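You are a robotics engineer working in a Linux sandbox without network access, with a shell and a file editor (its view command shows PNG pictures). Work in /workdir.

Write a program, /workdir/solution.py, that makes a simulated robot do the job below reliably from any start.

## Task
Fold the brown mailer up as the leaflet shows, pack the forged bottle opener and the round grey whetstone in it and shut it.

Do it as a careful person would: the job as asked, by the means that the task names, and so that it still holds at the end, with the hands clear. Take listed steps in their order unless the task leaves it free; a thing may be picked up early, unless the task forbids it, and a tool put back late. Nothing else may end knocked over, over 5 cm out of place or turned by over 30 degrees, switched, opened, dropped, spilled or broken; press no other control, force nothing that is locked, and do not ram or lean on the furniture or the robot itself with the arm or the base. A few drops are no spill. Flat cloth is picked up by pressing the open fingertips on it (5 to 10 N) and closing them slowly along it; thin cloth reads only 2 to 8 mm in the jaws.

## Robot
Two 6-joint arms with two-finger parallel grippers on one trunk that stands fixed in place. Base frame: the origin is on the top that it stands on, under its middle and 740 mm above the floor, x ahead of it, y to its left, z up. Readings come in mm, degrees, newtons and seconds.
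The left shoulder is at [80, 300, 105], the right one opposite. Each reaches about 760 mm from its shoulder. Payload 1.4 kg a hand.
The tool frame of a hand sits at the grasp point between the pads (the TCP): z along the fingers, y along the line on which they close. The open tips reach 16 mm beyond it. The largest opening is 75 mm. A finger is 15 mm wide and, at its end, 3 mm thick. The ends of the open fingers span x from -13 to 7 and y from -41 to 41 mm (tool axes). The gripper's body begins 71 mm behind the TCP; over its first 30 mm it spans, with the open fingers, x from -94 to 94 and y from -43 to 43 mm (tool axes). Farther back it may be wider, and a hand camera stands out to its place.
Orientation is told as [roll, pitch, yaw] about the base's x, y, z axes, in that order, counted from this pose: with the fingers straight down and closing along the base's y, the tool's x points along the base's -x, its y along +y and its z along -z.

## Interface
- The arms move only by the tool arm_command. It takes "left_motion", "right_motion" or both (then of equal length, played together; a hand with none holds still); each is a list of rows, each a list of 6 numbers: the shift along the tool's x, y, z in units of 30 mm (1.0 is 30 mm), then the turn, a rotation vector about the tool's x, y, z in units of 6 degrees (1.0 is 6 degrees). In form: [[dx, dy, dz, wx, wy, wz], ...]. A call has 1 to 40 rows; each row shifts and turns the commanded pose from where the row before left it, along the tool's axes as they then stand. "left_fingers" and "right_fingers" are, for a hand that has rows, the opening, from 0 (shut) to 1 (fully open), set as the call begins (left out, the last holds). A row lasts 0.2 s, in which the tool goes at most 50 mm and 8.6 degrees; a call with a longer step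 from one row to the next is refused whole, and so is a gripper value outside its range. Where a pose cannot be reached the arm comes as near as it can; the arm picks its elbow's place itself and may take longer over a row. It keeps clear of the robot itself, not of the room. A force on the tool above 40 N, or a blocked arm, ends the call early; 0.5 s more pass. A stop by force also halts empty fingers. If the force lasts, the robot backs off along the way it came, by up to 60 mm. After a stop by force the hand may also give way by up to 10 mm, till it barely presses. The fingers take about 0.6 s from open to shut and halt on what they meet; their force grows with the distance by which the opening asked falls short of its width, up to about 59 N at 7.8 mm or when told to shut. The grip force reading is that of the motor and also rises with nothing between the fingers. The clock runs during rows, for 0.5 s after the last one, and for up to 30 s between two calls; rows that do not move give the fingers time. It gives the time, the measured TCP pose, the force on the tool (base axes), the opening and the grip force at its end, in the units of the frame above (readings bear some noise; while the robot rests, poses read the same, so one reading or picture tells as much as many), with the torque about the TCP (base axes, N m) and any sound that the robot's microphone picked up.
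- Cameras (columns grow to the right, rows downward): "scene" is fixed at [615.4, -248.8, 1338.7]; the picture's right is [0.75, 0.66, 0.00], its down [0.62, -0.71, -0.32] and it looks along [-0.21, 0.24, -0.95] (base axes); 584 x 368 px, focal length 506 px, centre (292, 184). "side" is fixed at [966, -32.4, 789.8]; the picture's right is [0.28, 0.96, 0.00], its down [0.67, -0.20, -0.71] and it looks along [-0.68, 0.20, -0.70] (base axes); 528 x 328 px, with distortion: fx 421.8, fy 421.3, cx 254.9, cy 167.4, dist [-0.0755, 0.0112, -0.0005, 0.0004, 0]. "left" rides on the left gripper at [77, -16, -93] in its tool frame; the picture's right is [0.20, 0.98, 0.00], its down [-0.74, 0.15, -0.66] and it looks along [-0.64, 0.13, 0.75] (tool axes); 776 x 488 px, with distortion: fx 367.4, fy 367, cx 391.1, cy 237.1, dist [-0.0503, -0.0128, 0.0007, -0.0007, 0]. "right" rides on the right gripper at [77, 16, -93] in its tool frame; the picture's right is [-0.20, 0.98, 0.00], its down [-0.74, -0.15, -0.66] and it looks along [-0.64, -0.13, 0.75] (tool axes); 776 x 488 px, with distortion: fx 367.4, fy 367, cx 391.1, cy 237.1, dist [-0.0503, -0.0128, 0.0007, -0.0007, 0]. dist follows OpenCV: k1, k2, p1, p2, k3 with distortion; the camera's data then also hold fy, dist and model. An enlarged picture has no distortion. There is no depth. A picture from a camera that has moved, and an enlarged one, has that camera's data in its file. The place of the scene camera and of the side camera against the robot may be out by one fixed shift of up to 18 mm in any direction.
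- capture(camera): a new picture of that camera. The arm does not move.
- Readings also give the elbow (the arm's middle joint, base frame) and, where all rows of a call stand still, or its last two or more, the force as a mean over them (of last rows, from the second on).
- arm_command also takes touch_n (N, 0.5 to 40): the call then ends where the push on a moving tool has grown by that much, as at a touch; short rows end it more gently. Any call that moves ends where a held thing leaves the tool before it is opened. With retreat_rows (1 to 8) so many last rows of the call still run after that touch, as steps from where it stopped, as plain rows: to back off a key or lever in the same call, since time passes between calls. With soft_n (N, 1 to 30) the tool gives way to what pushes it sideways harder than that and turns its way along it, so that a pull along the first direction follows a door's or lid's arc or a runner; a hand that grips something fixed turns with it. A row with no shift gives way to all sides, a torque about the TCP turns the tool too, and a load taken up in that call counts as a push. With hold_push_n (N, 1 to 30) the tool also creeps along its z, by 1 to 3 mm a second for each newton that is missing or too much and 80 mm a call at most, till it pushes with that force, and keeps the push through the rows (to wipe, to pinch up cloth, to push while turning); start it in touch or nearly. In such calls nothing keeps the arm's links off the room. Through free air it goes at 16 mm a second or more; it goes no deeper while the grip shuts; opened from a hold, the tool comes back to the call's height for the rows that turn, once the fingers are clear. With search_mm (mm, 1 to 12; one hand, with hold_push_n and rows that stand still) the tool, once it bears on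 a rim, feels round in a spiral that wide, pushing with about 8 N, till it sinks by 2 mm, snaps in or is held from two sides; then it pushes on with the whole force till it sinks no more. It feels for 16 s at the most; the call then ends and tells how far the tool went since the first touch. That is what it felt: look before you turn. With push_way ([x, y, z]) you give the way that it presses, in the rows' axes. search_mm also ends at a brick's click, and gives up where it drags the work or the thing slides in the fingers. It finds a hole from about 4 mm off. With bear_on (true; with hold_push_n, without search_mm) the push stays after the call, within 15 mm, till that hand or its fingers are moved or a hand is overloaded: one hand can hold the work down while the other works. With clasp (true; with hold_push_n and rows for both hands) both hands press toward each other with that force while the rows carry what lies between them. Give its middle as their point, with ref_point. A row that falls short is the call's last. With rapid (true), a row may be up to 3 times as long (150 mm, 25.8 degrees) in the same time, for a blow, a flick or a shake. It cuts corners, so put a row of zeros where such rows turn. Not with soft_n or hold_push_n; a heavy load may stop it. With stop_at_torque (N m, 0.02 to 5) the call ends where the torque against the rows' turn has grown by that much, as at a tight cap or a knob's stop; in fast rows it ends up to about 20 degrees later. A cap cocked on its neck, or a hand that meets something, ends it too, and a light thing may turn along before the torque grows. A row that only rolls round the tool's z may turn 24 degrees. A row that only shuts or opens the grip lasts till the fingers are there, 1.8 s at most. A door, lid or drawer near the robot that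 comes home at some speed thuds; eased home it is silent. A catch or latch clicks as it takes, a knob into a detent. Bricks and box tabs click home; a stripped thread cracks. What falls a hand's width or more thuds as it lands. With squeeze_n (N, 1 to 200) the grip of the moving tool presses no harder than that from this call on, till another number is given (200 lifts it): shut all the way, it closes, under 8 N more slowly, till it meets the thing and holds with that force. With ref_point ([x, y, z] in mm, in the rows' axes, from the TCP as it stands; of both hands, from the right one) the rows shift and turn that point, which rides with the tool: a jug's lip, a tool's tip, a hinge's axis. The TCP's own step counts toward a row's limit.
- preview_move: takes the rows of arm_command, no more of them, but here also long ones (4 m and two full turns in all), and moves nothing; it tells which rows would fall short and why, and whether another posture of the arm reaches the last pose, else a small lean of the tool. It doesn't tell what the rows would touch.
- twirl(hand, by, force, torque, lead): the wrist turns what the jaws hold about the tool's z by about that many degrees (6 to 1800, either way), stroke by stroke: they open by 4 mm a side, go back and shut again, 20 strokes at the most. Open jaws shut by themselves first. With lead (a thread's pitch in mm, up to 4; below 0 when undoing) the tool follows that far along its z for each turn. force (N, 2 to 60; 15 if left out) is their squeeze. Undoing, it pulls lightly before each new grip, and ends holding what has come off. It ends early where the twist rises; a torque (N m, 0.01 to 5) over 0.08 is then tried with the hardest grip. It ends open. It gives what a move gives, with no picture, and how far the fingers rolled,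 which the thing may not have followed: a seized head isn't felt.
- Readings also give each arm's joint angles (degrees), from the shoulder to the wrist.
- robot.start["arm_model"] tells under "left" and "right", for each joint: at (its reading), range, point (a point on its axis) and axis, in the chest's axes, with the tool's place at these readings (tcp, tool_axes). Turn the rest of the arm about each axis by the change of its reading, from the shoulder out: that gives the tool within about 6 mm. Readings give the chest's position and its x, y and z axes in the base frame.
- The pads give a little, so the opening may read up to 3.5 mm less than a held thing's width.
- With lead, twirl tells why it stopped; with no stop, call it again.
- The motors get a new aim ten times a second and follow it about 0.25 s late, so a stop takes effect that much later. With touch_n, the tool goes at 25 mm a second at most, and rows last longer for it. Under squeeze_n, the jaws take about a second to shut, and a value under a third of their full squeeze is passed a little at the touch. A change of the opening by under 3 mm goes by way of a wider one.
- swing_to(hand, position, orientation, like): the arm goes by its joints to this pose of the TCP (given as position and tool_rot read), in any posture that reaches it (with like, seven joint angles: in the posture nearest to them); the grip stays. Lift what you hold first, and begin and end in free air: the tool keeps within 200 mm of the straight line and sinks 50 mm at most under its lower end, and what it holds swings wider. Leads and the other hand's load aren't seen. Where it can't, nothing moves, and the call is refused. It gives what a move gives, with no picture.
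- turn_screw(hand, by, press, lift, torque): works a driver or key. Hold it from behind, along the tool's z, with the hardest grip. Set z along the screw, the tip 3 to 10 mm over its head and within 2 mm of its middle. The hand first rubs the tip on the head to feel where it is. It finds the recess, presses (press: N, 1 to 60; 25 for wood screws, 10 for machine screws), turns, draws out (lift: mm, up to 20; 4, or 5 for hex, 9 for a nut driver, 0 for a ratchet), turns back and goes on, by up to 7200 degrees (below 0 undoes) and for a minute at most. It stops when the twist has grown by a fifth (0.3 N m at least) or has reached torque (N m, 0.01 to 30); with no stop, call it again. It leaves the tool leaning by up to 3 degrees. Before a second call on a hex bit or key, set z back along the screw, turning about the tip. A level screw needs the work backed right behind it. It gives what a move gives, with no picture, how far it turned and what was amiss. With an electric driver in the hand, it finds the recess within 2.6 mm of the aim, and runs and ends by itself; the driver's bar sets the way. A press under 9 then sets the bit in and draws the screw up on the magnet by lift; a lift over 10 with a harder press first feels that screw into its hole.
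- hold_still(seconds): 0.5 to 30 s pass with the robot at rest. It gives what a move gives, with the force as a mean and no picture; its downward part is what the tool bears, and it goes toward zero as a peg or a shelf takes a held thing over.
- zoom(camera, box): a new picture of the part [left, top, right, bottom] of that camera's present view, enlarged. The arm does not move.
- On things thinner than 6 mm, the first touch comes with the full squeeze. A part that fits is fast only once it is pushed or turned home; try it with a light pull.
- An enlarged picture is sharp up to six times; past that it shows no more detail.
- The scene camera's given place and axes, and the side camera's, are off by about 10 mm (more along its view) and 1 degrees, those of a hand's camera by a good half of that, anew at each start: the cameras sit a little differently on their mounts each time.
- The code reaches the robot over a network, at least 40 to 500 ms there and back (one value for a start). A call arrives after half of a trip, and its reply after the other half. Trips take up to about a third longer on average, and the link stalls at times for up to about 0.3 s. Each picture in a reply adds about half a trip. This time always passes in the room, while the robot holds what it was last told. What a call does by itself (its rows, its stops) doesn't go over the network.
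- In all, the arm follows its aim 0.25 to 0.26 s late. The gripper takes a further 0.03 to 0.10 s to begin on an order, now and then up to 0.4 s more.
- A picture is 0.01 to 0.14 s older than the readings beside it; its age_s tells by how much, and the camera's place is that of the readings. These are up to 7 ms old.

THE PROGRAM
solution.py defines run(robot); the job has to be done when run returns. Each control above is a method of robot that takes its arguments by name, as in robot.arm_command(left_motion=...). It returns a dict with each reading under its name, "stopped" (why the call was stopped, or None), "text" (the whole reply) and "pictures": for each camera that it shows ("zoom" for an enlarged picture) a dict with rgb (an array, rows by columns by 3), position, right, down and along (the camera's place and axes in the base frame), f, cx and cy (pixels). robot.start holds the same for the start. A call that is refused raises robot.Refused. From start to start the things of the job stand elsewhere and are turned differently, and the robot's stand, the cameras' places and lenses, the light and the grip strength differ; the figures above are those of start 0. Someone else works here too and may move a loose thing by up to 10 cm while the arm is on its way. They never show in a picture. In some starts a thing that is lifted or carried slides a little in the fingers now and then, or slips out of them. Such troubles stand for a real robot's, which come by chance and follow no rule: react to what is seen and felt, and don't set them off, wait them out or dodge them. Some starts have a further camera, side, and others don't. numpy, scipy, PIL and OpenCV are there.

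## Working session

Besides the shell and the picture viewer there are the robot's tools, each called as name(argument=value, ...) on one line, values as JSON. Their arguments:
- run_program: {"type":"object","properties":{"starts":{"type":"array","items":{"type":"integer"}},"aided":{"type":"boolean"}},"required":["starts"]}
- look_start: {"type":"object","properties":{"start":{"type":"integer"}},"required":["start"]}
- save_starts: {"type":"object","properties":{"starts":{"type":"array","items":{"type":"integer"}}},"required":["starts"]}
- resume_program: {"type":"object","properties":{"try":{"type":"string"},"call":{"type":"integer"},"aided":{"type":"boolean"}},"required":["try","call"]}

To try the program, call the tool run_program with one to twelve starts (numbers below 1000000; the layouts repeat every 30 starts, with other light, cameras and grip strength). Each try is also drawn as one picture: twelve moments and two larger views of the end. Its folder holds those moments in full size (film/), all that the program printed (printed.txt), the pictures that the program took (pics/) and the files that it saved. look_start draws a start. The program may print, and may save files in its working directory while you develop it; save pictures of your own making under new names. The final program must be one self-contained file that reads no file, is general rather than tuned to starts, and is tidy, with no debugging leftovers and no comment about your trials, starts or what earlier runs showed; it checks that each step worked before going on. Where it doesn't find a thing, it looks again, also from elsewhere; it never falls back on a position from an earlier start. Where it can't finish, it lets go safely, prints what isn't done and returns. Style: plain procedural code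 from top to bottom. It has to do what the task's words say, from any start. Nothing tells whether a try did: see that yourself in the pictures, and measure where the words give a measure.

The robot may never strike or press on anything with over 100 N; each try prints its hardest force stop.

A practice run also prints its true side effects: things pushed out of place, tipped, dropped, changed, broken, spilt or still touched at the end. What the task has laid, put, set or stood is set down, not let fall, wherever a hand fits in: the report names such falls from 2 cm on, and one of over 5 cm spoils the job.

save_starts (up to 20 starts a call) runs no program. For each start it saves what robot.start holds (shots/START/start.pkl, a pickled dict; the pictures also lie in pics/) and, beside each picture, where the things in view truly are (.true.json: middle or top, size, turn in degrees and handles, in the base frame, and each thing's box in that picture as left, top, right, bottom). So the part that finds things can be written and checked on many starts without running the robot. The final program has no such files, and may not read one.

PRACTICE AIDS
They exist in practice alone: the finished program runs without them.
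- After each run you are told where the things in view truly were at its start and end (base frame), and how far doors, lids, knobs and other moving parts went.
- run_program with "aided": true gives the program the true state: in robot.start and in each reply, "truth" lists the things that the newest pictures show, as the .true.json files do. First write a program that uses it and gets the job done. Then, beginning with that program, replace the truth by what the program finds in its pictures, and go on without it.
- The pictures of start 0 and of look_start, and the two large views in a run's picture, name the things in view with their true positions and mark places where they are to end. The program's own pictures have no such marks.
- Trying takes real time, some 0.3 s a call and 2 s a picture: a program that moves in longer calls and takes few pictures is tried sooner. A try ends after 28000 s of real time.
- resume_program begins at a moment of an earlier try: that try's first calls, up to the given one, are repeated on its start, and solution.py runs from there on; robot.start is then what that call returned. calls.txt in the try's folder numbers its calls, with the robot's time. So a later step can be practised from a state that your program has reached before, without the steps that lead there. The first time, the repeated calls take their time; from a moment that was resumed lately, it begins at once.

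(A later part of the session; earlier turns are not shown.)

```bash
cd /workdir; ls; wc -l dev/*.py; cat tmp/ed.py
```

```text
__pycache__
bak
dev
pics
runs
shots
solution.py
start0
tmp
    12 dev/an.py
   253 dev/arm.py
    28 dev/build.py
   480 dev/carry.py
    34 dev/clear.py
    56 dev/dbg.py
    29 dev/dry.py
    22 dev/e1.py
    16 dev/e10.py
     4 dev/e11.py
     7 dev/e12.py
    15 dev/e13.py
    45 dev/e14.py
    26 dev/e15.py
     6 dev/e16.py
     5 dev/e17.py
    20 dev/e18.py
    11 dev/e19.py
    17 dev/e2.py
     6 dev/e20.py
    22 dev/e21.py
    22 dev/e22.py
    11 dev/e23.py
     4 dev/e24.py
    10 dev/e25.py
    17 dev/e26.py
    15 dev/e27.py
     6 dev/e28.py
    32 dev/e29.py
    17 dev/e3.py
     6 dev/e30.py
     5 dev/e31.py
     2 dev/e32.py
     8 dev/e33.py
     6 dev/e34.py
     6 dev/e35.py
     7 dev/e36.py
     7 dev/e37.py
    15 dev/e38.py
    12 dev/e39.py
    30 dev/e4.py
    15 dev/e5.py
    13 dev/e6.py
    16 dev/e7.py
    21 dev/e8.py
    17 dev/e9.py
   141 dev/find.py
   137 dev/fit.py
   100 dev/fit_old.py
   369 dev/fold.py
    43 dev/ft.py
     6 dev/head.py
   248 dev/job.py
    24 dev/kin.py
    98 dev/lib0.py
   109 dev/main.py
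   128 dev/model.py
   133 dev/model_old.py
    37 dev/opt.py
   171 dev/pack.py
    12 dev/rep.py
    12 dev/rl.py
   143 dev/see.py
    20 dev/selfc.py
    48 dev/selffit.py
     9 dev/sheet.py
   160 dev/sim.py
    36 dev/tidy.py
    27 dev/util.py
    24 dev/vt.py
     8 dev/where.py
    24 dev/wrap.py
  3701 total
import re
def sub(f,a,b,n=1):
    s=open('/workdir/dev/'+f).read(); assert s.count(a)>=1,(f,a); assert n!=1 or s.count(a)==1,(f,a,s.count(a)); open('/workdir/dev/'+f,'w').write(s.replace(a,b))
def func(f,name,new):
    s=open('/workdir/dev/'+f).read(); m=re.search(r'^def %s\(.*?(?=^\S|\Z)'%name,s[:],re.S|re.M) if 0 else None
    i=s.index('\ndef %s('%name)+1; m=re.compile(r'^[^\s]',re.M).search(s,i+1); j=m.start() if m else len(s)
    open('/workdir/dev/'+f,'w').write((s[:i]+(new.strip('\n')+'\n\n\n' if new.strip() else '')+s[j:]).rstrip('\n')+'\n')
```

```bash
cd /workdir; cat dev/pack.py
```

```text
def beside(s):
    """Where the hand on side s sees the whole open mailer."""
    return pose([185 * s, -15, 150], posed(s, 38, -8, 55))


def steady(s):
    """The hand on side s presses two fingertips on its side wall."""
    hold(s, [94 * s, -24, 65], posed(s, 54, 0, 0), 14, up=45, opening=32)


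def crease_tuck(s):
    """Pinches the tuck and bends it forward, then sweeps it on toward the lid with a fingertip."""
    hand = HAND[s]

    def held(folds, away=0.0):
        place, panel = on_panel("tuck", folds, 45 * s, 233, -CARD / 2)
        axes = pointing(panel @ [-s, -1, 0], panel @ [s, -1, 0])
        return pose(place - away * axes[:, 2], axes)

    def behind(angle, off, back, lid, push):
        place, panel = on_panel("tuck", {"lid": lid, "tuck": angle}, 35 * s, 255, off)
        return pose(place, posed(s, 37, back, 17), push=push * panel[:, 2])

    steady(-s)
    move(hand, [pose([170 * s, -10, 170], posed(s, 45, -15, 20)), pose([125 * s, 5, 215], posed(s, 48, -15, 10))], 34, step=25, turn=8)
    doubt(2, 1)
    see(hand, {"back": 3, "lid": 3, "tuck": 3}); say("over", hand)
    move(hand, [held({}, 62), held({})], step=12); say("astride", hand); shot("astride", (500, -200, 300), (0, 0, 120))
    grip(hand, 0, 25)
    state["folds"]["back"] = 91
    move(hand, [held({"lid": 6, "tuck": a}) for a in np.linspace(fold("tuck"), 80, 6)], turn=5, rest=12); say("bent", hand); shot("bent", (500, -200, 300), (0, 0, 120))
    move(hand, [held({"lid": 3, "tuck": a}) for a in (60, 42)])
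    grip(hand, 24)
    move(hand, [held({"lid": 3, "tuck": 42}, 65)], step=15)
    state["folds"].update(tuck=42, lid=0, back=88)
    move(hand, [behind(40, 45, 0, 3, 0)], 0)
    look(hand, {"back": 3, "lid": 4, "tuck": 8}); say("above", hand); shot("above", (500, -200, 300), (0, 0, 120))
    state["folds"]["back"] = 91
    for row in ((40, 14, 0, 3, 0), (40, 3, 0, 3, 0.5), (55, 3, -2, 12, 1.5), (70, 3, -5, 17, 2.5), (85, 3, -11, 16, 3), (100, 3, -18, 12, 3.5), (115, 3, -22, 6, 3.5), (128, 3, -25, 0, 3.5)):
        move(hand, [behind(*row)], step=8); say("swept %d" % row[0], hand)
    call("hold_still", seconds=5); say("dwelt", hand); shot("dwelt", (500, -200, 300), (0, 0, 120))
    place, axes = hand_pose(hand)
    move(hand, [pose(place - 60 * axes[:, 2], axes), pose([125 * s, -10, 205], posed(s, 45, -10, 20))], step=12)
    state["folds"].update(tuck=68, back=90); say("off", hand)
    withdraw(-s, [-20 * s, 0, 25], beside(-s), end=False)
    doubt(3, 1.5)
    confirm(HAND[-s], "tuck", 58, {"back": 3, "lid": 4}); say("tuck", hand)


def crease_wings():
    """Each hand pinches a wing of the lid. In turn, one holds the lid while the other bends its wing past square."""
    def held(s, angle, away=0.0, up=3.0):
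        name = "wing" + TAG[s]
        place, panel = on_panel(name, {name: angle}, 120 * s, 173, -CARD / 2)
        axes = pointing(panel @ [-0.65 * s, -1, 0], panel @ X * s)
        return pose(place - away * axes[:, 2] + up * UP, axes)

    both({HAND[s]: [pose([190 * s, -5, 150], posed(s, 32, -8, 50))] for s in HAND}, step=25, turn=8, fingers=dict.fromkeys(SIDE, 40))
    doubt(3, 1.5)
    for s in HAND:
        see(HAND[s], {"back": 3, "lid": 4, "wing" + TAG[s]: 4})
    rest = {s: fold("wing" + TAG[s]) for s in HAND}
    both({HAND[s]: [held(s, rest[s], 55), held(s, rest[s], up=0)] for s in HAND}, step=14); say("astride", *SIDE); shot("astride", (500, -200, 300), (0, 0, 120))
    both(dict.fromkeys(SIDE, []), fingers=dict.fromkeys(SIDE, 0), rest=2, squeeze_n=30); say("gripped", *SIDE)
    both({HAND[s]: [held(s, rest[s])] for s in HAND})
    for s in HAND:
        move(HAND[s], [held(s, a) for a in np.linspace(rest[s], 104, 8)], turn=6, rest=15); say("bent", *SIDE); shot("bent", (500, -200, 300), (0, 0, 120))
        move(HAND[s], [held(s, a) for a in (90, 70, 50, 40)])
    both({HAND[s]: [held(s, 50)] for s in HAND}, fingers=dict.fromkeys(SIDE, 26), rest=2, squeeze_n=200)
    both({HAND[s]: [held(s, 50, 50), pose([180 * s, -15, 150], posed(s, 38, -8, 55))] for s in HAND}, step=18)
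    state["folds"].update({"wing+": 46, "wing-": 46})
    doubt(3, 1.5)
    for s in HAND:
        confirm(HAND[s], "wing" + TAG[s], 28, {"back": 3, "lid": 4})
    say("wings")


def fold_wing(s):
    """Sweeps a creased wing nearly flat onto the lid, so that it stays square to it."""
    hand, name = HAND[s], "wing" + TAG[s]
    stance = [(55, 2, 48, 125, 6), (52, -16, 38, 125, 5), (45, -38, 18, 125, -1), (42, -48, 10, 125, -4), (42, -55, 5, 125, -6)]

    def behind(angle, off=3.0, push=0.0, shift=(0, 0, 0)):
        *lean, at, lid = [np.interp(angle, (40, 80, 120, 145, 165), values) for values in zip(*stance)]
        place, panel = on_panel(name, {name: angle, "lid": lid}, s * at, 170, off)
        return pose(place + np.array(shift) * [s, 1, 1], posed(s, *lean), push=push * panel[:, 2])

    grasp_wall(-s, 88)
    move(HAND[-s], [on_wall(-s, press=12)])
    move(hand, [beside(s)], 0, step=25, turn=8)
    see(hand, {"back": 2, "lid": 4, name: 4}); say("beside", hand)
    first = min(fold(name) - 10, 55)
    move(hand, [behind(first, 12, 0, (30, 0, 8)), behind(first, 12)], step=15); say("behind", hand)
    for a in (first, 65, 80, 100, 120, 135, 150, 162):
        move(hand, [behind(a, 3, 1 + a / 160)], step=10)
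    call("hold_still", seconds=8); say("dwelt", hand)
    move(hand, [behind(a, 4) for a in (150, 125, 100)] + [behind(80, 10), behind(75, 14, 0, (30, -5, 0))], step=14)
    move(hand, [beside(s)], step=25, turn=8)
    state["folds"][name] = 90
    confirm(hand, name, 75, {"lid": 6}); say("wing", hand)
    let_go_wall(-s)
    move(HAND[-s], [beside(-s)], step=25, turn=8)


def astride(s, lid, tuck, force=0.0, up=0.0):
    """The hand on side s with one fingertip on the lid and one on the tuck, close to their crease."""
    folds = {"lid": lid, "tuck": tuck}
    rear, front = on_panel("lid", folds, 0, 201.3)[0], on_panel("tuck", folds, 0, 227.3)[0]
    lean = np.clip(np.degrees(np.arctan2(*(rear - front)[:0:-1])), -8, 20)
    axes, opening = spin(X, lean) @ posed(s, 28, 0, 0), np.linalg.norm(rear - front)
    return pose(front + up * UP, axes, TIP - Y * np.sign(axes[1, 1]) * opening / 2, -force * UP)


def on_lid(s, angle, lean, opening, force=2.2, up=0.0, pinch=0.0):
    """The hand on side s with its rear fingertip on the lid."""
    axes, place = spin(X, lean) @ posed(s, 30, 0, 0), on_panel("lid", {"lid": angle}, 0, 181.3)[0]
    return pose(place + up * UP, axes, TIP + Y * np.sign(axes[1, 1]) * opening / 2, pinch * Y - force * UP)


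def tuck_in(s):
    """Presses the lid down and pinches the tuck in behind the front wall, while the other hand backs the tray."""
    hand, helper = HAND[s], HAND[-s]

    def backing(force=0.0, off=0.0):
        return pose([5 * s, 59 + off, 42], posed(-s, 50, 8, 12), push=-force * Y)

    lid, tuck = fold("lid"), fold("tuck"); say("over", hand)
    move(hand, [astride(s, lid, tuck, 0, up) for up in (25, 6)], step=12); shot("astride", (500, -200, 300), (0, 0, 100))
    state["folds"]["back"] = 90
    for angle in np.linspace(lid, 50, 6):
        move(hand, [astride(s, angle, tuck + 8, 2.5)], step=6)
    way = [pose([-190 * s, 70, 110], posed(-s, 45, 0, 25)), pose([-90 * s, 85, 60], backing()[1]), backing(0, 14)]; say("half", hand)
    move(helper, way, 0, step=25, turn=8)
    move(helper, [backing()], step=5); say("backed", helper)
    move(hand, [on_lid(s, 50, -6, 72, up=8)], 72, rest=1)
    move(hand, [on_lid(s, 50, -6, 72)], step=5); say("wide", hand); shot("wide", (500, -200, 300), (0, 0, 100))
    for t in (0.3, 0.5, 0.7, 0.85, 1):
        ways = {hand: [on_lid(s, 50, 26 * t - 6, 72 - 42 * t, pinch=1.5 * t)], helper: [backing(1.5 * t)]}
        both(ways, fingers={hand: 72 - 42 * t}, rest=1, squeeze_n=15); say("pinch", hand)
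    for angle, lean, force in ((58, 20, 2.8), (65, 20, 3.4), (71, 18, 4), (76, 13, 4)):
        move(hand, [on_lid(s, angle, lean, 30, force, pinch=1.5)], step=5); say("lid %d" % angle, hand)
    for angle, lean, opening, pinch in ((77, 10, 37, 1), (78, 7, 44, 0.5), (79, 6, 52, 0), (80, 6, 61, 0), (80, 8, 70, 0)):
        ways = {hand: [on_lid(s, angle, lean, opening, 4, pinch=pinch)], helper: [backing(pinch)]}
        both(ways, fingers={hand: opening}, rest=1); say("opened", hand)
    move(helper, way[::-1] + [beside(-s)], step=25, turn=8)


def shut_lid(s):
    """Brings the tuck in behind the front wall, pushes the lid home and sees from both sides that it stays shut."""
    hand = HAND[s]
    both({hand: [pose([90 * s, 10, 205], posed(s, 36, -5, 0))], HAND[-s]: [beside(-s)]}, step=25, turn=8, fingers={hand: 22})
    doubt(3, 1.5)
    see(HAND[-s], {"back": 3, "lid": 4, "tuck": 6})
    if fold("lid") < 68:
        see(hand, {"back": 3, "lid": 4, "tuck": 6})
        tuck_in(s)
    else:
        move(hand, [on_lid(s, fold("lid"), 12, 70, 0, up) for up in (40, 6)], 70, step=12)
    for angle, force in ((85, 4), (90, 4), (90, 8)):
        move(hand, [on_lid(s, angle, 12, 70, force)], step=5); say("lid %d %d" % (angle, force), hand)
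    state["folds"].update(lid=90, tuck=90)
    call("hold_still", seconds=10); shot("shut", (500, -200, 300), (0, 0, 100))
    withdraw(s, [10 * s, 0, 60], beside(s))
    both({HAND[-s]: [porch(-s)], hand: []}, step=25, turn=8, fingers=dict.fromkeys(SIDE, 0))
    call("hold_still", seconds=10)
    doubt(4, 2)
    angles = [fold("lid") for watcher in SIDE if look(watcher, {"lid": UNSURE}, share=0.55)]; say("free", hand)
    if not angles or np.mean(angles) < 85:
        raise Stuck("the lid does not look shut")
```

```bash
cd /workdir; cat dev/fold.py
```

```text
def porch(s, camera=45):
    """Where the hand on side s waits and looks, clear of the flaps."""
    return pose([190 * s, -5, 95], posed(s, 18, -8, camera))


def withdraw(s, shift, *way, end=True):
    """Takes a hand off the card by a shift, then along that way to its porch."""
    hand = HAND[s]
    place, axes = hand_pose(hand)
    ease = [pose(place, axes, push=-3 * UP), pose(place + 3 * UP, axes)] if state["extra"][hand].any() else []
    move(hand, ease + [pose(place + shift, axes), *way] + [porch(s)] * end, step=25, turn=8)


def hold(s, place, axes, force=16, way=(), up=70, loose=None, opening=0, slant=(0, 0, 0)):
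    """Presses the mailer on the table with a hand's fingertips."""
    place = np.array(place, float)
    move(HAND[s], [*way, pose(place + up * UP, axes), pose(place + 22 * UP, axes)], opening, step=25, turn=8)
    doubt(3, 1.5)
    look(HAND[s], loose)
    move(HAND[s], [pose(place + 5 * UP, axes), pose(place - UP, axes)] + [pose(place - UP, axes, push=k * force * (slant - UP)) for k in (0.4, 0.7, 1)], step=8)


def behind_front(angle, out, push=0.0, away=0.0, up=0.0, opening=40, x=25):
    """The right hand's nearer finger on the front wall: at its edge while it is low, then on its outer face."""
    axes = spin(X, 15) @ posed(1, out, 0, 0)
    depth = np.clip(58.6 * np.sin(np.radians(angle)) - 4, 4, 15) if angle < 75 else 0
    inset = np.interp(angle, (75, 95, 120, 140), (14, 11, 11, 14), left=0)
    place = on_panel("front", {"front": angle}, x, inset - 111.1)[0]
    point = [0, -np.sign(axes[1, 1]) * opening / 2, 16 - depth]
    return pose(place - away * Y + up * UP, axes, point, push * spin(-X, angle - 90 if angle > 90 else -(90 - angle) / 3) @ Y)


def grasp_front():
    """Draws the front wall upright and takes it between the right hand's fingers."""
    angle = fold("front")
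    move("right", [behind_front(angle, 30, away=12, up=60), behind_front(angle, 30, away=12, up=14)], 40)
    doubt(2, 1)
    see("right", {"front": 5})
    angle = fold("front")
    move("right", [behind_front(angle, 30, away=9), behind_front(angle, 30, 1)], step=6); say("met", "right")
    for angles in (np.arange(angle, 50, 8), (54, 64, 74, 88)):
        move("right", [behind_front(a, 24 + a / 4, 2.5) for a in angles], step=6); say("drawn", "right")
    for opening in (33, 26, 19, 12):
        move("right", [behind_front(88, 46, opening=opening)], opening)
    move("right", [cranked(0, -10)], step=10)
    for squeeze in (7, 200):
        grip("right", 0, squeeze); say("gripped", "right")
    if width("right") < 1:
        raise Stuck("the front wall is not between the fingers")
    state["folds"]["front"] = 80


def cranked(back, roll, press=0.0, drive=0.0, away=0.0):
    """The right hand on the front wall, with the base swung up about the back crease; it rolls as far as it can."""
    axes = posed(1, 48, 0, 0)
    for short, less in product(range(0, 20, 2), range(25)):
        base, turn = spin(-X, back - short), spin(-X, roll - less)
        place = [25, 52.5, CARD / 2] + base @ Y * -105 + turn @ (32 * UP - away * axes[:, 2])
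        waypoint = pose(place, turn @ axes, push=base @ (press * Y + drive * UP))
        if solve("right", waypoint)[2] > 1.5:
            break
    return waypoint


def raise_front():
    """Folds the front wall well past upright with a fingertip, so that it stays standing."""
    def behind(angle, push=0.0, away=0.0, up=0.0):
        return behind_front(angle, 34, push, away, up, x=16)

    angle = fold("front")
    move("right", [behind(angle, away=12, up=40), behind(angle, away=8)], 40)
    move("right", [behind(a, 2 if a < 70 else 2.8) for a in np.arange(angle, 130, 10)] + [behind(142, 4)], step=10); say("over", "right"); shot("front", (500, -100, 200))
    call("hold_still", seconds=12)
    move("right", [behind(a) for a in (125, 100, 70)] + [behind(70, away=6, up=40)], step=15)
    state["folds"]["front"] = 78
    confirm("right", "front", 58, {}); say("front", "right")


def hold_floor(**options):
    """The left hand presses two fingertips on the floor, slanting toward the front wall."""
    hold(-1, [-54, 22, CARD], posed(-1, 34, 0, 0), 20, up=90, opening=30, slant=-0.16 * Y, **options)


def raise_back():
    """Creases the back wall: with it flat on the table, the base is swung right over it by the front wall."""
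    withdraw(-1, [-20, 20, 30], end=False)
    state["belief"][:3] = BENCH - [40, 0, 0]
    move("right", [cranked(0, 4, 0, -1)], step=10); say("nearer", "right")
    state["folds"]["front"] = 94
    doubt(4, 2)
    hold(-1, [-50, 82, CARD], posed(-1, 33, 28, 8), 16, up=30)
    move("right", [cranked(back, 4 + back / 5, back / 18, 0.5 + back / 40) for back in range(8, 109, 10)], step=14); say("cranked", "right", "left"); shot("cranked", (500, -100, 200))
    withdraw(-1, [-25, 22, 15], pose([-215, 140, 80], posed(-1, 30, 15, 8)), pose([-260, 110, 130], posed(-1, 25, 0, 8)), end=False); say("left", "right")
    for back, roll in ((120, 32), (132, 39), (143, 45)):
        move("right", [cranked(back, roll, 5, back / 32)], step=12); say("over", "right")
    move("right", [cranked(150, 45, 5, 7)], step=12); say("over", "right")
    call("hold_still", seconds=25)
    move("right", [cranked(back, 4 + back / 4.5) for back in (126, 110, 90, 70, 50, 30, 15, 0)], step=16); say("flat", "right"); shot("flat", (500, -100, 200))
    state["folds"]["back"] = 72


def raise_walls():
    travel({HAND[s]: [porch(s)] for s in HAND}, {"left": 0})
    if fold("back") < 55:
        hold(-1, [0, 25, CARD], posed(-1, 34, 12, 0), 13)
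        grasp_front()
        raise_back()
    else:
        hold_floor()
        grasp_front()
        withdraw(-1, [-20, 0, 70])
    state["belief"][:3] = STAND
    move("right", [cranked(0, -10, 0, -1)], step=10)
    state["folds"]["front"] = 80
    doubt(6, 2)
    hold_floor(way=[porch(-1)], loose={"back": 8, "lid": 4})
    grip("right", 30)
    move("right", [cranked(0, -12, away=65)]); say("free")
    state["folds"]["front"] = 45
    confirm("right", "back", 55, {"front": 10}); say("free"); shot("free", (500, -100, 200))
    raise_front()
    withdraw(-1, [-20, 0, 70])
    move("right", [porch(1)], step=25, turn=8)


def fold_ear(s, wall):
    """Sweeps an ear far round with a fingertip, so that it stays turned in."""
    hand, name, sy = HAND[s], wall + " ear" + TAG[s], 1 if wall == "back" else -1
    stance = {"front": [(42, -13, 110), (44, -13, 110), (46, -13, 110), (48, -13, 112), (48, -13, 115)],
              "back": [(60, 0, 80), (58, -10, 95), (54, -18, 112), (50, -25, 125), (45, -28, 133)]}[wall]

    def behind(angle, off=3.0, push=0.0, shift=(0, 0, 0)):
        place, panel = on_panel(name, {name: angle}, s * 129, sy * 74.5, off)
        axes = posed(s, *[np.interp(angle, (0, 35, 70, 105, 140), values) for values in zip(*stance)])
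        return pose(place + np.array(shift) * [s, 1, 1], axes, push=push * panel[:, 2])

    move(hand, [pose([195 * s, sy * 45, 70], behind(0)[1]), behind(0, 18, 0, (42, 0, 26))], 0, step=25, turn=8)
    doubt(2, 1)
    see(hand, {wall: 4, name: 4})
    move(hand, [behind(0, 16)] + [behind(a, 3, 1.2) for a in range(0, 131, 15)] + [behind(142, 3, 1.6)], step=12, rest=15); say("swept", hand); shot(name, (400 * s, -200, 300))
    move(hand, [behind(a, 4) for a in (125, 100, 75)] + [behind(60, 10), behind(60, 14, 0, (30, 0, 25))], step=14)
    state["folds"][name] = 78
    confirm(hand, name, 62, {wall: 6}); say("ear", hand)


def fold_ears(s):
    hold(-s, [-12 * s, 0, CARD], posed(-s, 32, -4, 0), up=90)
    for wall in ("front", "back"):
        if fold(wall + " ear" + TAG[s]) < 62:
            fold_ear(s, wall)
    move(HAND[s], [porch(s)], step=25, turn=8)
    withdraw(-s, [-35 * s, 0, 85])


def on_wall(s, tip=0.0, press=0.0, away=0.0):
    """The hand on side s with the front wall between its fingers, and the mailer tipped toward that side."""
    axes = spin(X, 90 - fold("front")) @ posed(s, 33, 0, 0)
    place = on_panel("front", {}, 38 * s, -84.5, -CARD / 2)[0] - away * axes[:, 2]
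    edge, turn = X * 99 * s, spin(s * Y, tip)
    return pose(edge + turn @ (place - edge), turn @ axes, push=-press * UP)


def grasp_wall(s, least, aside=0):
    """The hand on side s takes the front wall, holds it at least that steep, and slides the mailer
    to its stand, or that far along its length from there."""
    hand = HAND[s]
    move(hand, [pose([110 * s, -60, 120], posed(s, 30, -8, 10)), on_wall(s, away=58)], 36, step=25, turn=8)
    doubt(3, 1.5)
    see(hand, {"front": 8})
    move(hand, [on_wall(s)], step=10)
    grip(hand, 0); say("holding", hand)
    if not 1 < width(hand) < 8:
        raise Stuck("the front wall is not between the fingers")
    state["folds"]["front"] = max(fold("front"), least)
    state["belief"][:3] = STAND - [0, aside, 0]
    move(hand, [on_wall(s, press=1)], step=10, turn=3)
    follow(hand, on_wall(s)[0][0])
    doubt(4, 2)


def let_go_wall(s, *angles):
    """Takes the strain off the front wall, lets it back to these angles and opens the fingers."""
    for angle in (fold("front"), *angles):
        state["folds"]["front"] = angle
        move(HAND[s], [on_wall(s)], rest=1)
    grip(HAND[s], 20)
    move(HAND[s], [on_wall(s, away=60)], step=15)


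def follow(hand, x):
    """The mailer has gone along its length with this hand, which is at x on it."""
    state["belief"][:2] += (hand_pose(hand)[0][0] - x) * box_frame()[1][:2, 0]


def press_ears(s):
    """Presses both ears on side s down with the two fingertips, which holds the front and back walls upright.
    Meanwhile the other hand lets its flap up a little, so that the ears on that side get under it."""
    hand, other, ears = HAND[s], HAND[-s], {"front ear" + TAG[s]: -1, "back ear" + TAG[s]: 1}
    loose = {"front": 4, "back": 3, **dict.fromkeys(ears, 8)}
    place, axes = hand_pose(other)
    easing = [(state["goal"][other], state["extra"][other])] + trace(other, [pose(place + [-4 * s, 0, 18], axes)], 6, 6)

    def astride(walls, up=0.0, force=0.0):
        front, back = (on_panel(name, walls, 132.2 * s, 99.4 * sy, -CARD / 2)[0] for name, sy in ears.items())
        across = unit(back - front)
        axes = pointing(np.cross(across, np.cross(posed(s, 25, 0, 0)[:, 2], across)), s * np.cross(across, UP))
        lead = 2.5 * Y if walls else -3 * s * X
        return pose((front + back) / 2 + up * UP + lead, axes, push=-force * UP), np.linalg.norm(back - front) - 3

    for _ in range(3):
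        for up in (50, 14):
            waypoint, opening = astride({}, up)
            move(hand, [waypoint], opening)
            doubt(2, 1)
            look(hand, loose)
        waypoint, opening = astride({})
        move(hand, [astride({}, 5)[0], waypoint, astride({}, 0, 5)[0]], opening, step=5); say("landed", hand)
        play({other: easing}); say("eased", hand, other)
        for t in (0.5, 1):
            waypoint, opening = astride({name: fold(name) + t * (goal - fold(name)) for name, goal in zip(loose, (93, 93, 90, 90))}, 0, 7)
            move(hand, [waypoint], opening, step=3, squeeze_n=8); say("pressed", hand)
        play({other: easing[::-1]}); say("caught again", hand, other)
        _, behind, above = hand_pose(hand)[0] - hand_goal(hand)
        if abs(behind + 2.5) < 7 and above > -5:
            state["folds"].update(front=90, back=90)
            return
        lift(hand, by=45)
    raise Stuck("the fingers slid off the ears")


def over_side(s, at, outer, curl, out, front, opening, push=0.0, off=2.0):
    """The hand on side s with its inner fingertip on the side flap, that far from the mailer's middle;
    with an opening below zero it is the outer fingertip."""
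    tag, top = TAG[s], min(curl * 0.5, 60)
    folds = {"outer" + tag: outer, "top" + tag: top, "inner" + tag: curl - top}
    place, panel = on_panel(("outer" if at < 160 else "inner") + tag, folds, at * s, -5, off)
    axes = posed(s, out, -front, 90)
    return pose(place, axes, TIP + Y * np.sign(-s * axes[0, 1]) * opening / 2, push * panel[:, 2])


def lift_flat_side(s):
    """One hand tips the mailer; the other gets under the side flap and raises it. Gives the way over the top."""
    hand, holder = HAND[s], HAND[-s]
    start, before = over_side(s, 153, 33, 0, 50, 0, 24), hand_pose(holder)[0][0]
    move(holder, [on_wall(-s, tip=23)], turn=4); say("tipped", holder)
    move(hand, [pose([215 * s, -5, 45], *start[1:3]), start], step=15); shot("under", (0, -500, 200))
    move(holder, [on_wall(-s), on_wall(-s, press=16)], turn=4); say("lowered", hand, holder); shot("lowered", (0, -500, 200))
    follow(holder, before)
    rows = ((153, 48, 0, 48, 2), (153, 62, 0, 45, 5), (153, 76, 0, 42, 8))
    move(hand, [over_side(s, *row, 24, 1.5) for row in rows], step=8); say("raised", hand); shot("raised", (0, -500, 200))
    rows = ((170, 80, 6, 38, 11), (184, 88, 22, 34, 14), (194, 92, 46, 32, 16), (194, 94, 70, 28, 21), (194, 94, 96, 26, 26))
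    return [over_side(s, *row, 60, 1.2) for row in rows] + [over_side(s, 194, 92, 102, 24, 27, 48, 1.5)]


def lift_creased_side(s):
    """Raises a side flap that is curled already, with the outer finger. Gives the way over the top."""
    move(HAND[-s], [on_wall(-s, press=16)])
    way = [over_side(s, 138, 50, 0, 50, 4, -72, off=14)] + [over_side(s, 138, outer, 0, 48, 8, -72, 1) for outer in (52, 64, 76)]
    move(HAND[s], [pose([200 * s, -5, 45], *way[0][1:3]), *way], 72, step=9); say("raised", HAND[s]); shot("raised", (0, -500, 200))
    return [over_side(s, 138, 91, 0, *row, 1.5) for row in ((48, 10, -60), (38, 18, -60), (30, 25, -60), (28, 27, -48))]


def raise_side(s):
    """One hand holds the front wall, while the other sweeps the side flap up and over the ears and keeps it there."""
    hand, holder = HAND[s], HAND[-s]
    grasp_wall(-s, 77 if s == 1 else 83, -s * 30)
    move(hand, [pose([250 * s, 5, 80], posed(s, 42, 0, 90))], 24, step=25, turn=8)
    look(hand, {"back": 5}); say("shifted", hand, holder)
    *way, last = lift_creased_side(s) if fold("top" + TAG[s]) + fold("inner" + TAG[s]) > 50 else lift_flat_side(s)
    state["folds"]["front"] = 92
    move(holder, [on_wall(-s, press=16)])
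    move(hand, way, 60, step=9); say("over", hand, holder); shot("over", (0, -500, 200))
    if s * (hand_pose(hand)[0] - hand_goal(hand))[0] > 14:
        raise Stuck("the finger did not get under the side flap")
    move(hand, [last], 48, step=8); say("caught", hand, holder)
    let_go_wall(-s, 83)
    state["folds"].update({name + TAG[s]: angle for name, angle in (("outer", 88), ("top", 70), ("inner", 32), ("front ear", 90), ("back ear", 90))})
    shot("caught", (200, -500, 200)); mark("over" + TAG[s])


def roll_side(s):
    """Pinches the inner side wall down over the ears, and deeper if its edge jams on the floor. Rolling the shut
    fingers outward lifts its tabs over the floor; rolling them inward drives the tabs into their slots."""
    hand = HAND[s]

    def rolled(out, force=0.0, outward=0.0):
        return pose(place + outward * s * X, posed(s, out, -27, 90), push=-force * UP)

    def roll_out(force):
        for out in (-7, -2, 3, 8, 13):
            move(hand, [rolled(out, force)], turn=1); say("roll", hand); fine(TAG[s])
            if width(hand) < 7.5:
                raise Stuck("the side wall is not between the fingers")
            if width(hand) < 9.7:
                break
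        return width(hand) < 10.5 or state["clicks"]

    first = (192, 116, 19, 41), (194, 132, 8, 37), (198, 146, -4, 33), (203, 156, -13, 30)
    for pinches in (first, [(200, 152, -8, 34), (206, 157, -13, 31)], [(200, 152, -8, 34), (209, 158, -13, 32)]):
        for at, curl, out, opening in pinches:
            move(hand, [over_side(s, at, 90, curl, out, 27, opening, off=0)], opening, step=8, rest=1, squeeze_n=30); say("pinch", hand); fine(TAG[s])
            follow(hand, hand_goal(hand)[0])
        place = hand_pose(hand)[0] + 3 * s * X + (at - 194) * UP
        move(hand, [rolled(-13)], 0, rest=2); say("shut", hand); fine(TAG[s])
        if roll_out(0):
            break
    place = hand_pose(hand)[0]
    for again in range(3):
        if again == 1 and s == 1:
            hold_flap(-s)
        if again:
            roll_out(8)
        for out, outward in ((-9, 0), (-13, 0), (-17, 3), (-21, 6), (-25, 8), (-29, 10), (-33, 12))[:7 if again else 6]:
            move(hand, [rolled(out, 8, outward)], turn=1); say("back", hand); fine(TAG[s])
            if state["clicks"] > 1:
                break
        if state["clicks"]:
            break
        move(hand, [rolled(-9, 8)], turn=2)
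    move(hand, [rolled(-8)], 26, rest=1, squeeze_n=200); say("opened", hand); fine(TAG[s])
    follow(hand, 95.5 * s + hand_pose(hand)[0][0] - place[0])


def hold_flap(s):
    """The hand on side s lets go of the ears and presses the flat side flap on the table."""
    hand, place, axes = HAND[s], np.array([142.0 * s, 0, CARD]), posed(s, 25, 0, 0)
    lift(hand, by=30)
    move(hand, [pose(place + 65 * UP, axes)], 0)
    bear_down({hand: (place, axes)}, 16); say("flap held", hand, HAND[-s])


def square_side(s):
    """Presses the top of a locked side wall level, ever farther in till the fingertip slides off inside."""
    hand, axes = HAND[s], posed(s, 0, -27, 90)
    move(hand, [pose([94 * s, -5, 76], axes)], step=10)
    for x in (94 * s, 91.5 * s, 89 * s):
        move(hand, [pose([x, -5, 71], axes)], 0, rest=2)
        move(hand, [pose([x, -5, 62], axes, push=-force * UP) for force in (0, 6, 11, 15)], step=4); say("home", hand); fine(TAG[s])
        place = hand_pose(hand)[0]
        lift(hand, by=max(8, 70 - place[2]))
        if place[2] < 52 and s * place[0] < 95:
            break


def close_side(s):
    """Folds a side flap up, over the ears and down, till its two tabs click into the floor."""
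    if s in state["locked"]:
        return
    raise_side(s)
    kept = state["belief"][:3].copy()
    if s == 1:
        press_ears(-s)
    else:
        hold(-s, [-95 * s, -18, 62], posed(-s, 43, -16, 90), 12, up=50)
    state["belief"][:3] = kept
    state["clicks"] = 0
    mark("pressed" + TAG[s])
    roll_side(s)
    square_side(s)
    if not state["clicks"]:
        raise Stuck("the side wall's tabs did not click")
    state["locked"].add(s)
    state["folds"].update({name + TAG[s]: 90 for name in ("outer", "top", "inner", "front ear", "back ear")}, front=84, back=85)
    withdraw(s, [15 * s, -10, 40])
    withdraw(-s, [-10 * s, 0, 40])
    doubt(5, 2)
    see(HAND[s], {"front": 6, "back": 6}); say("side"); shot("side", (0, -500, 300)); fine(TAG[s])
```

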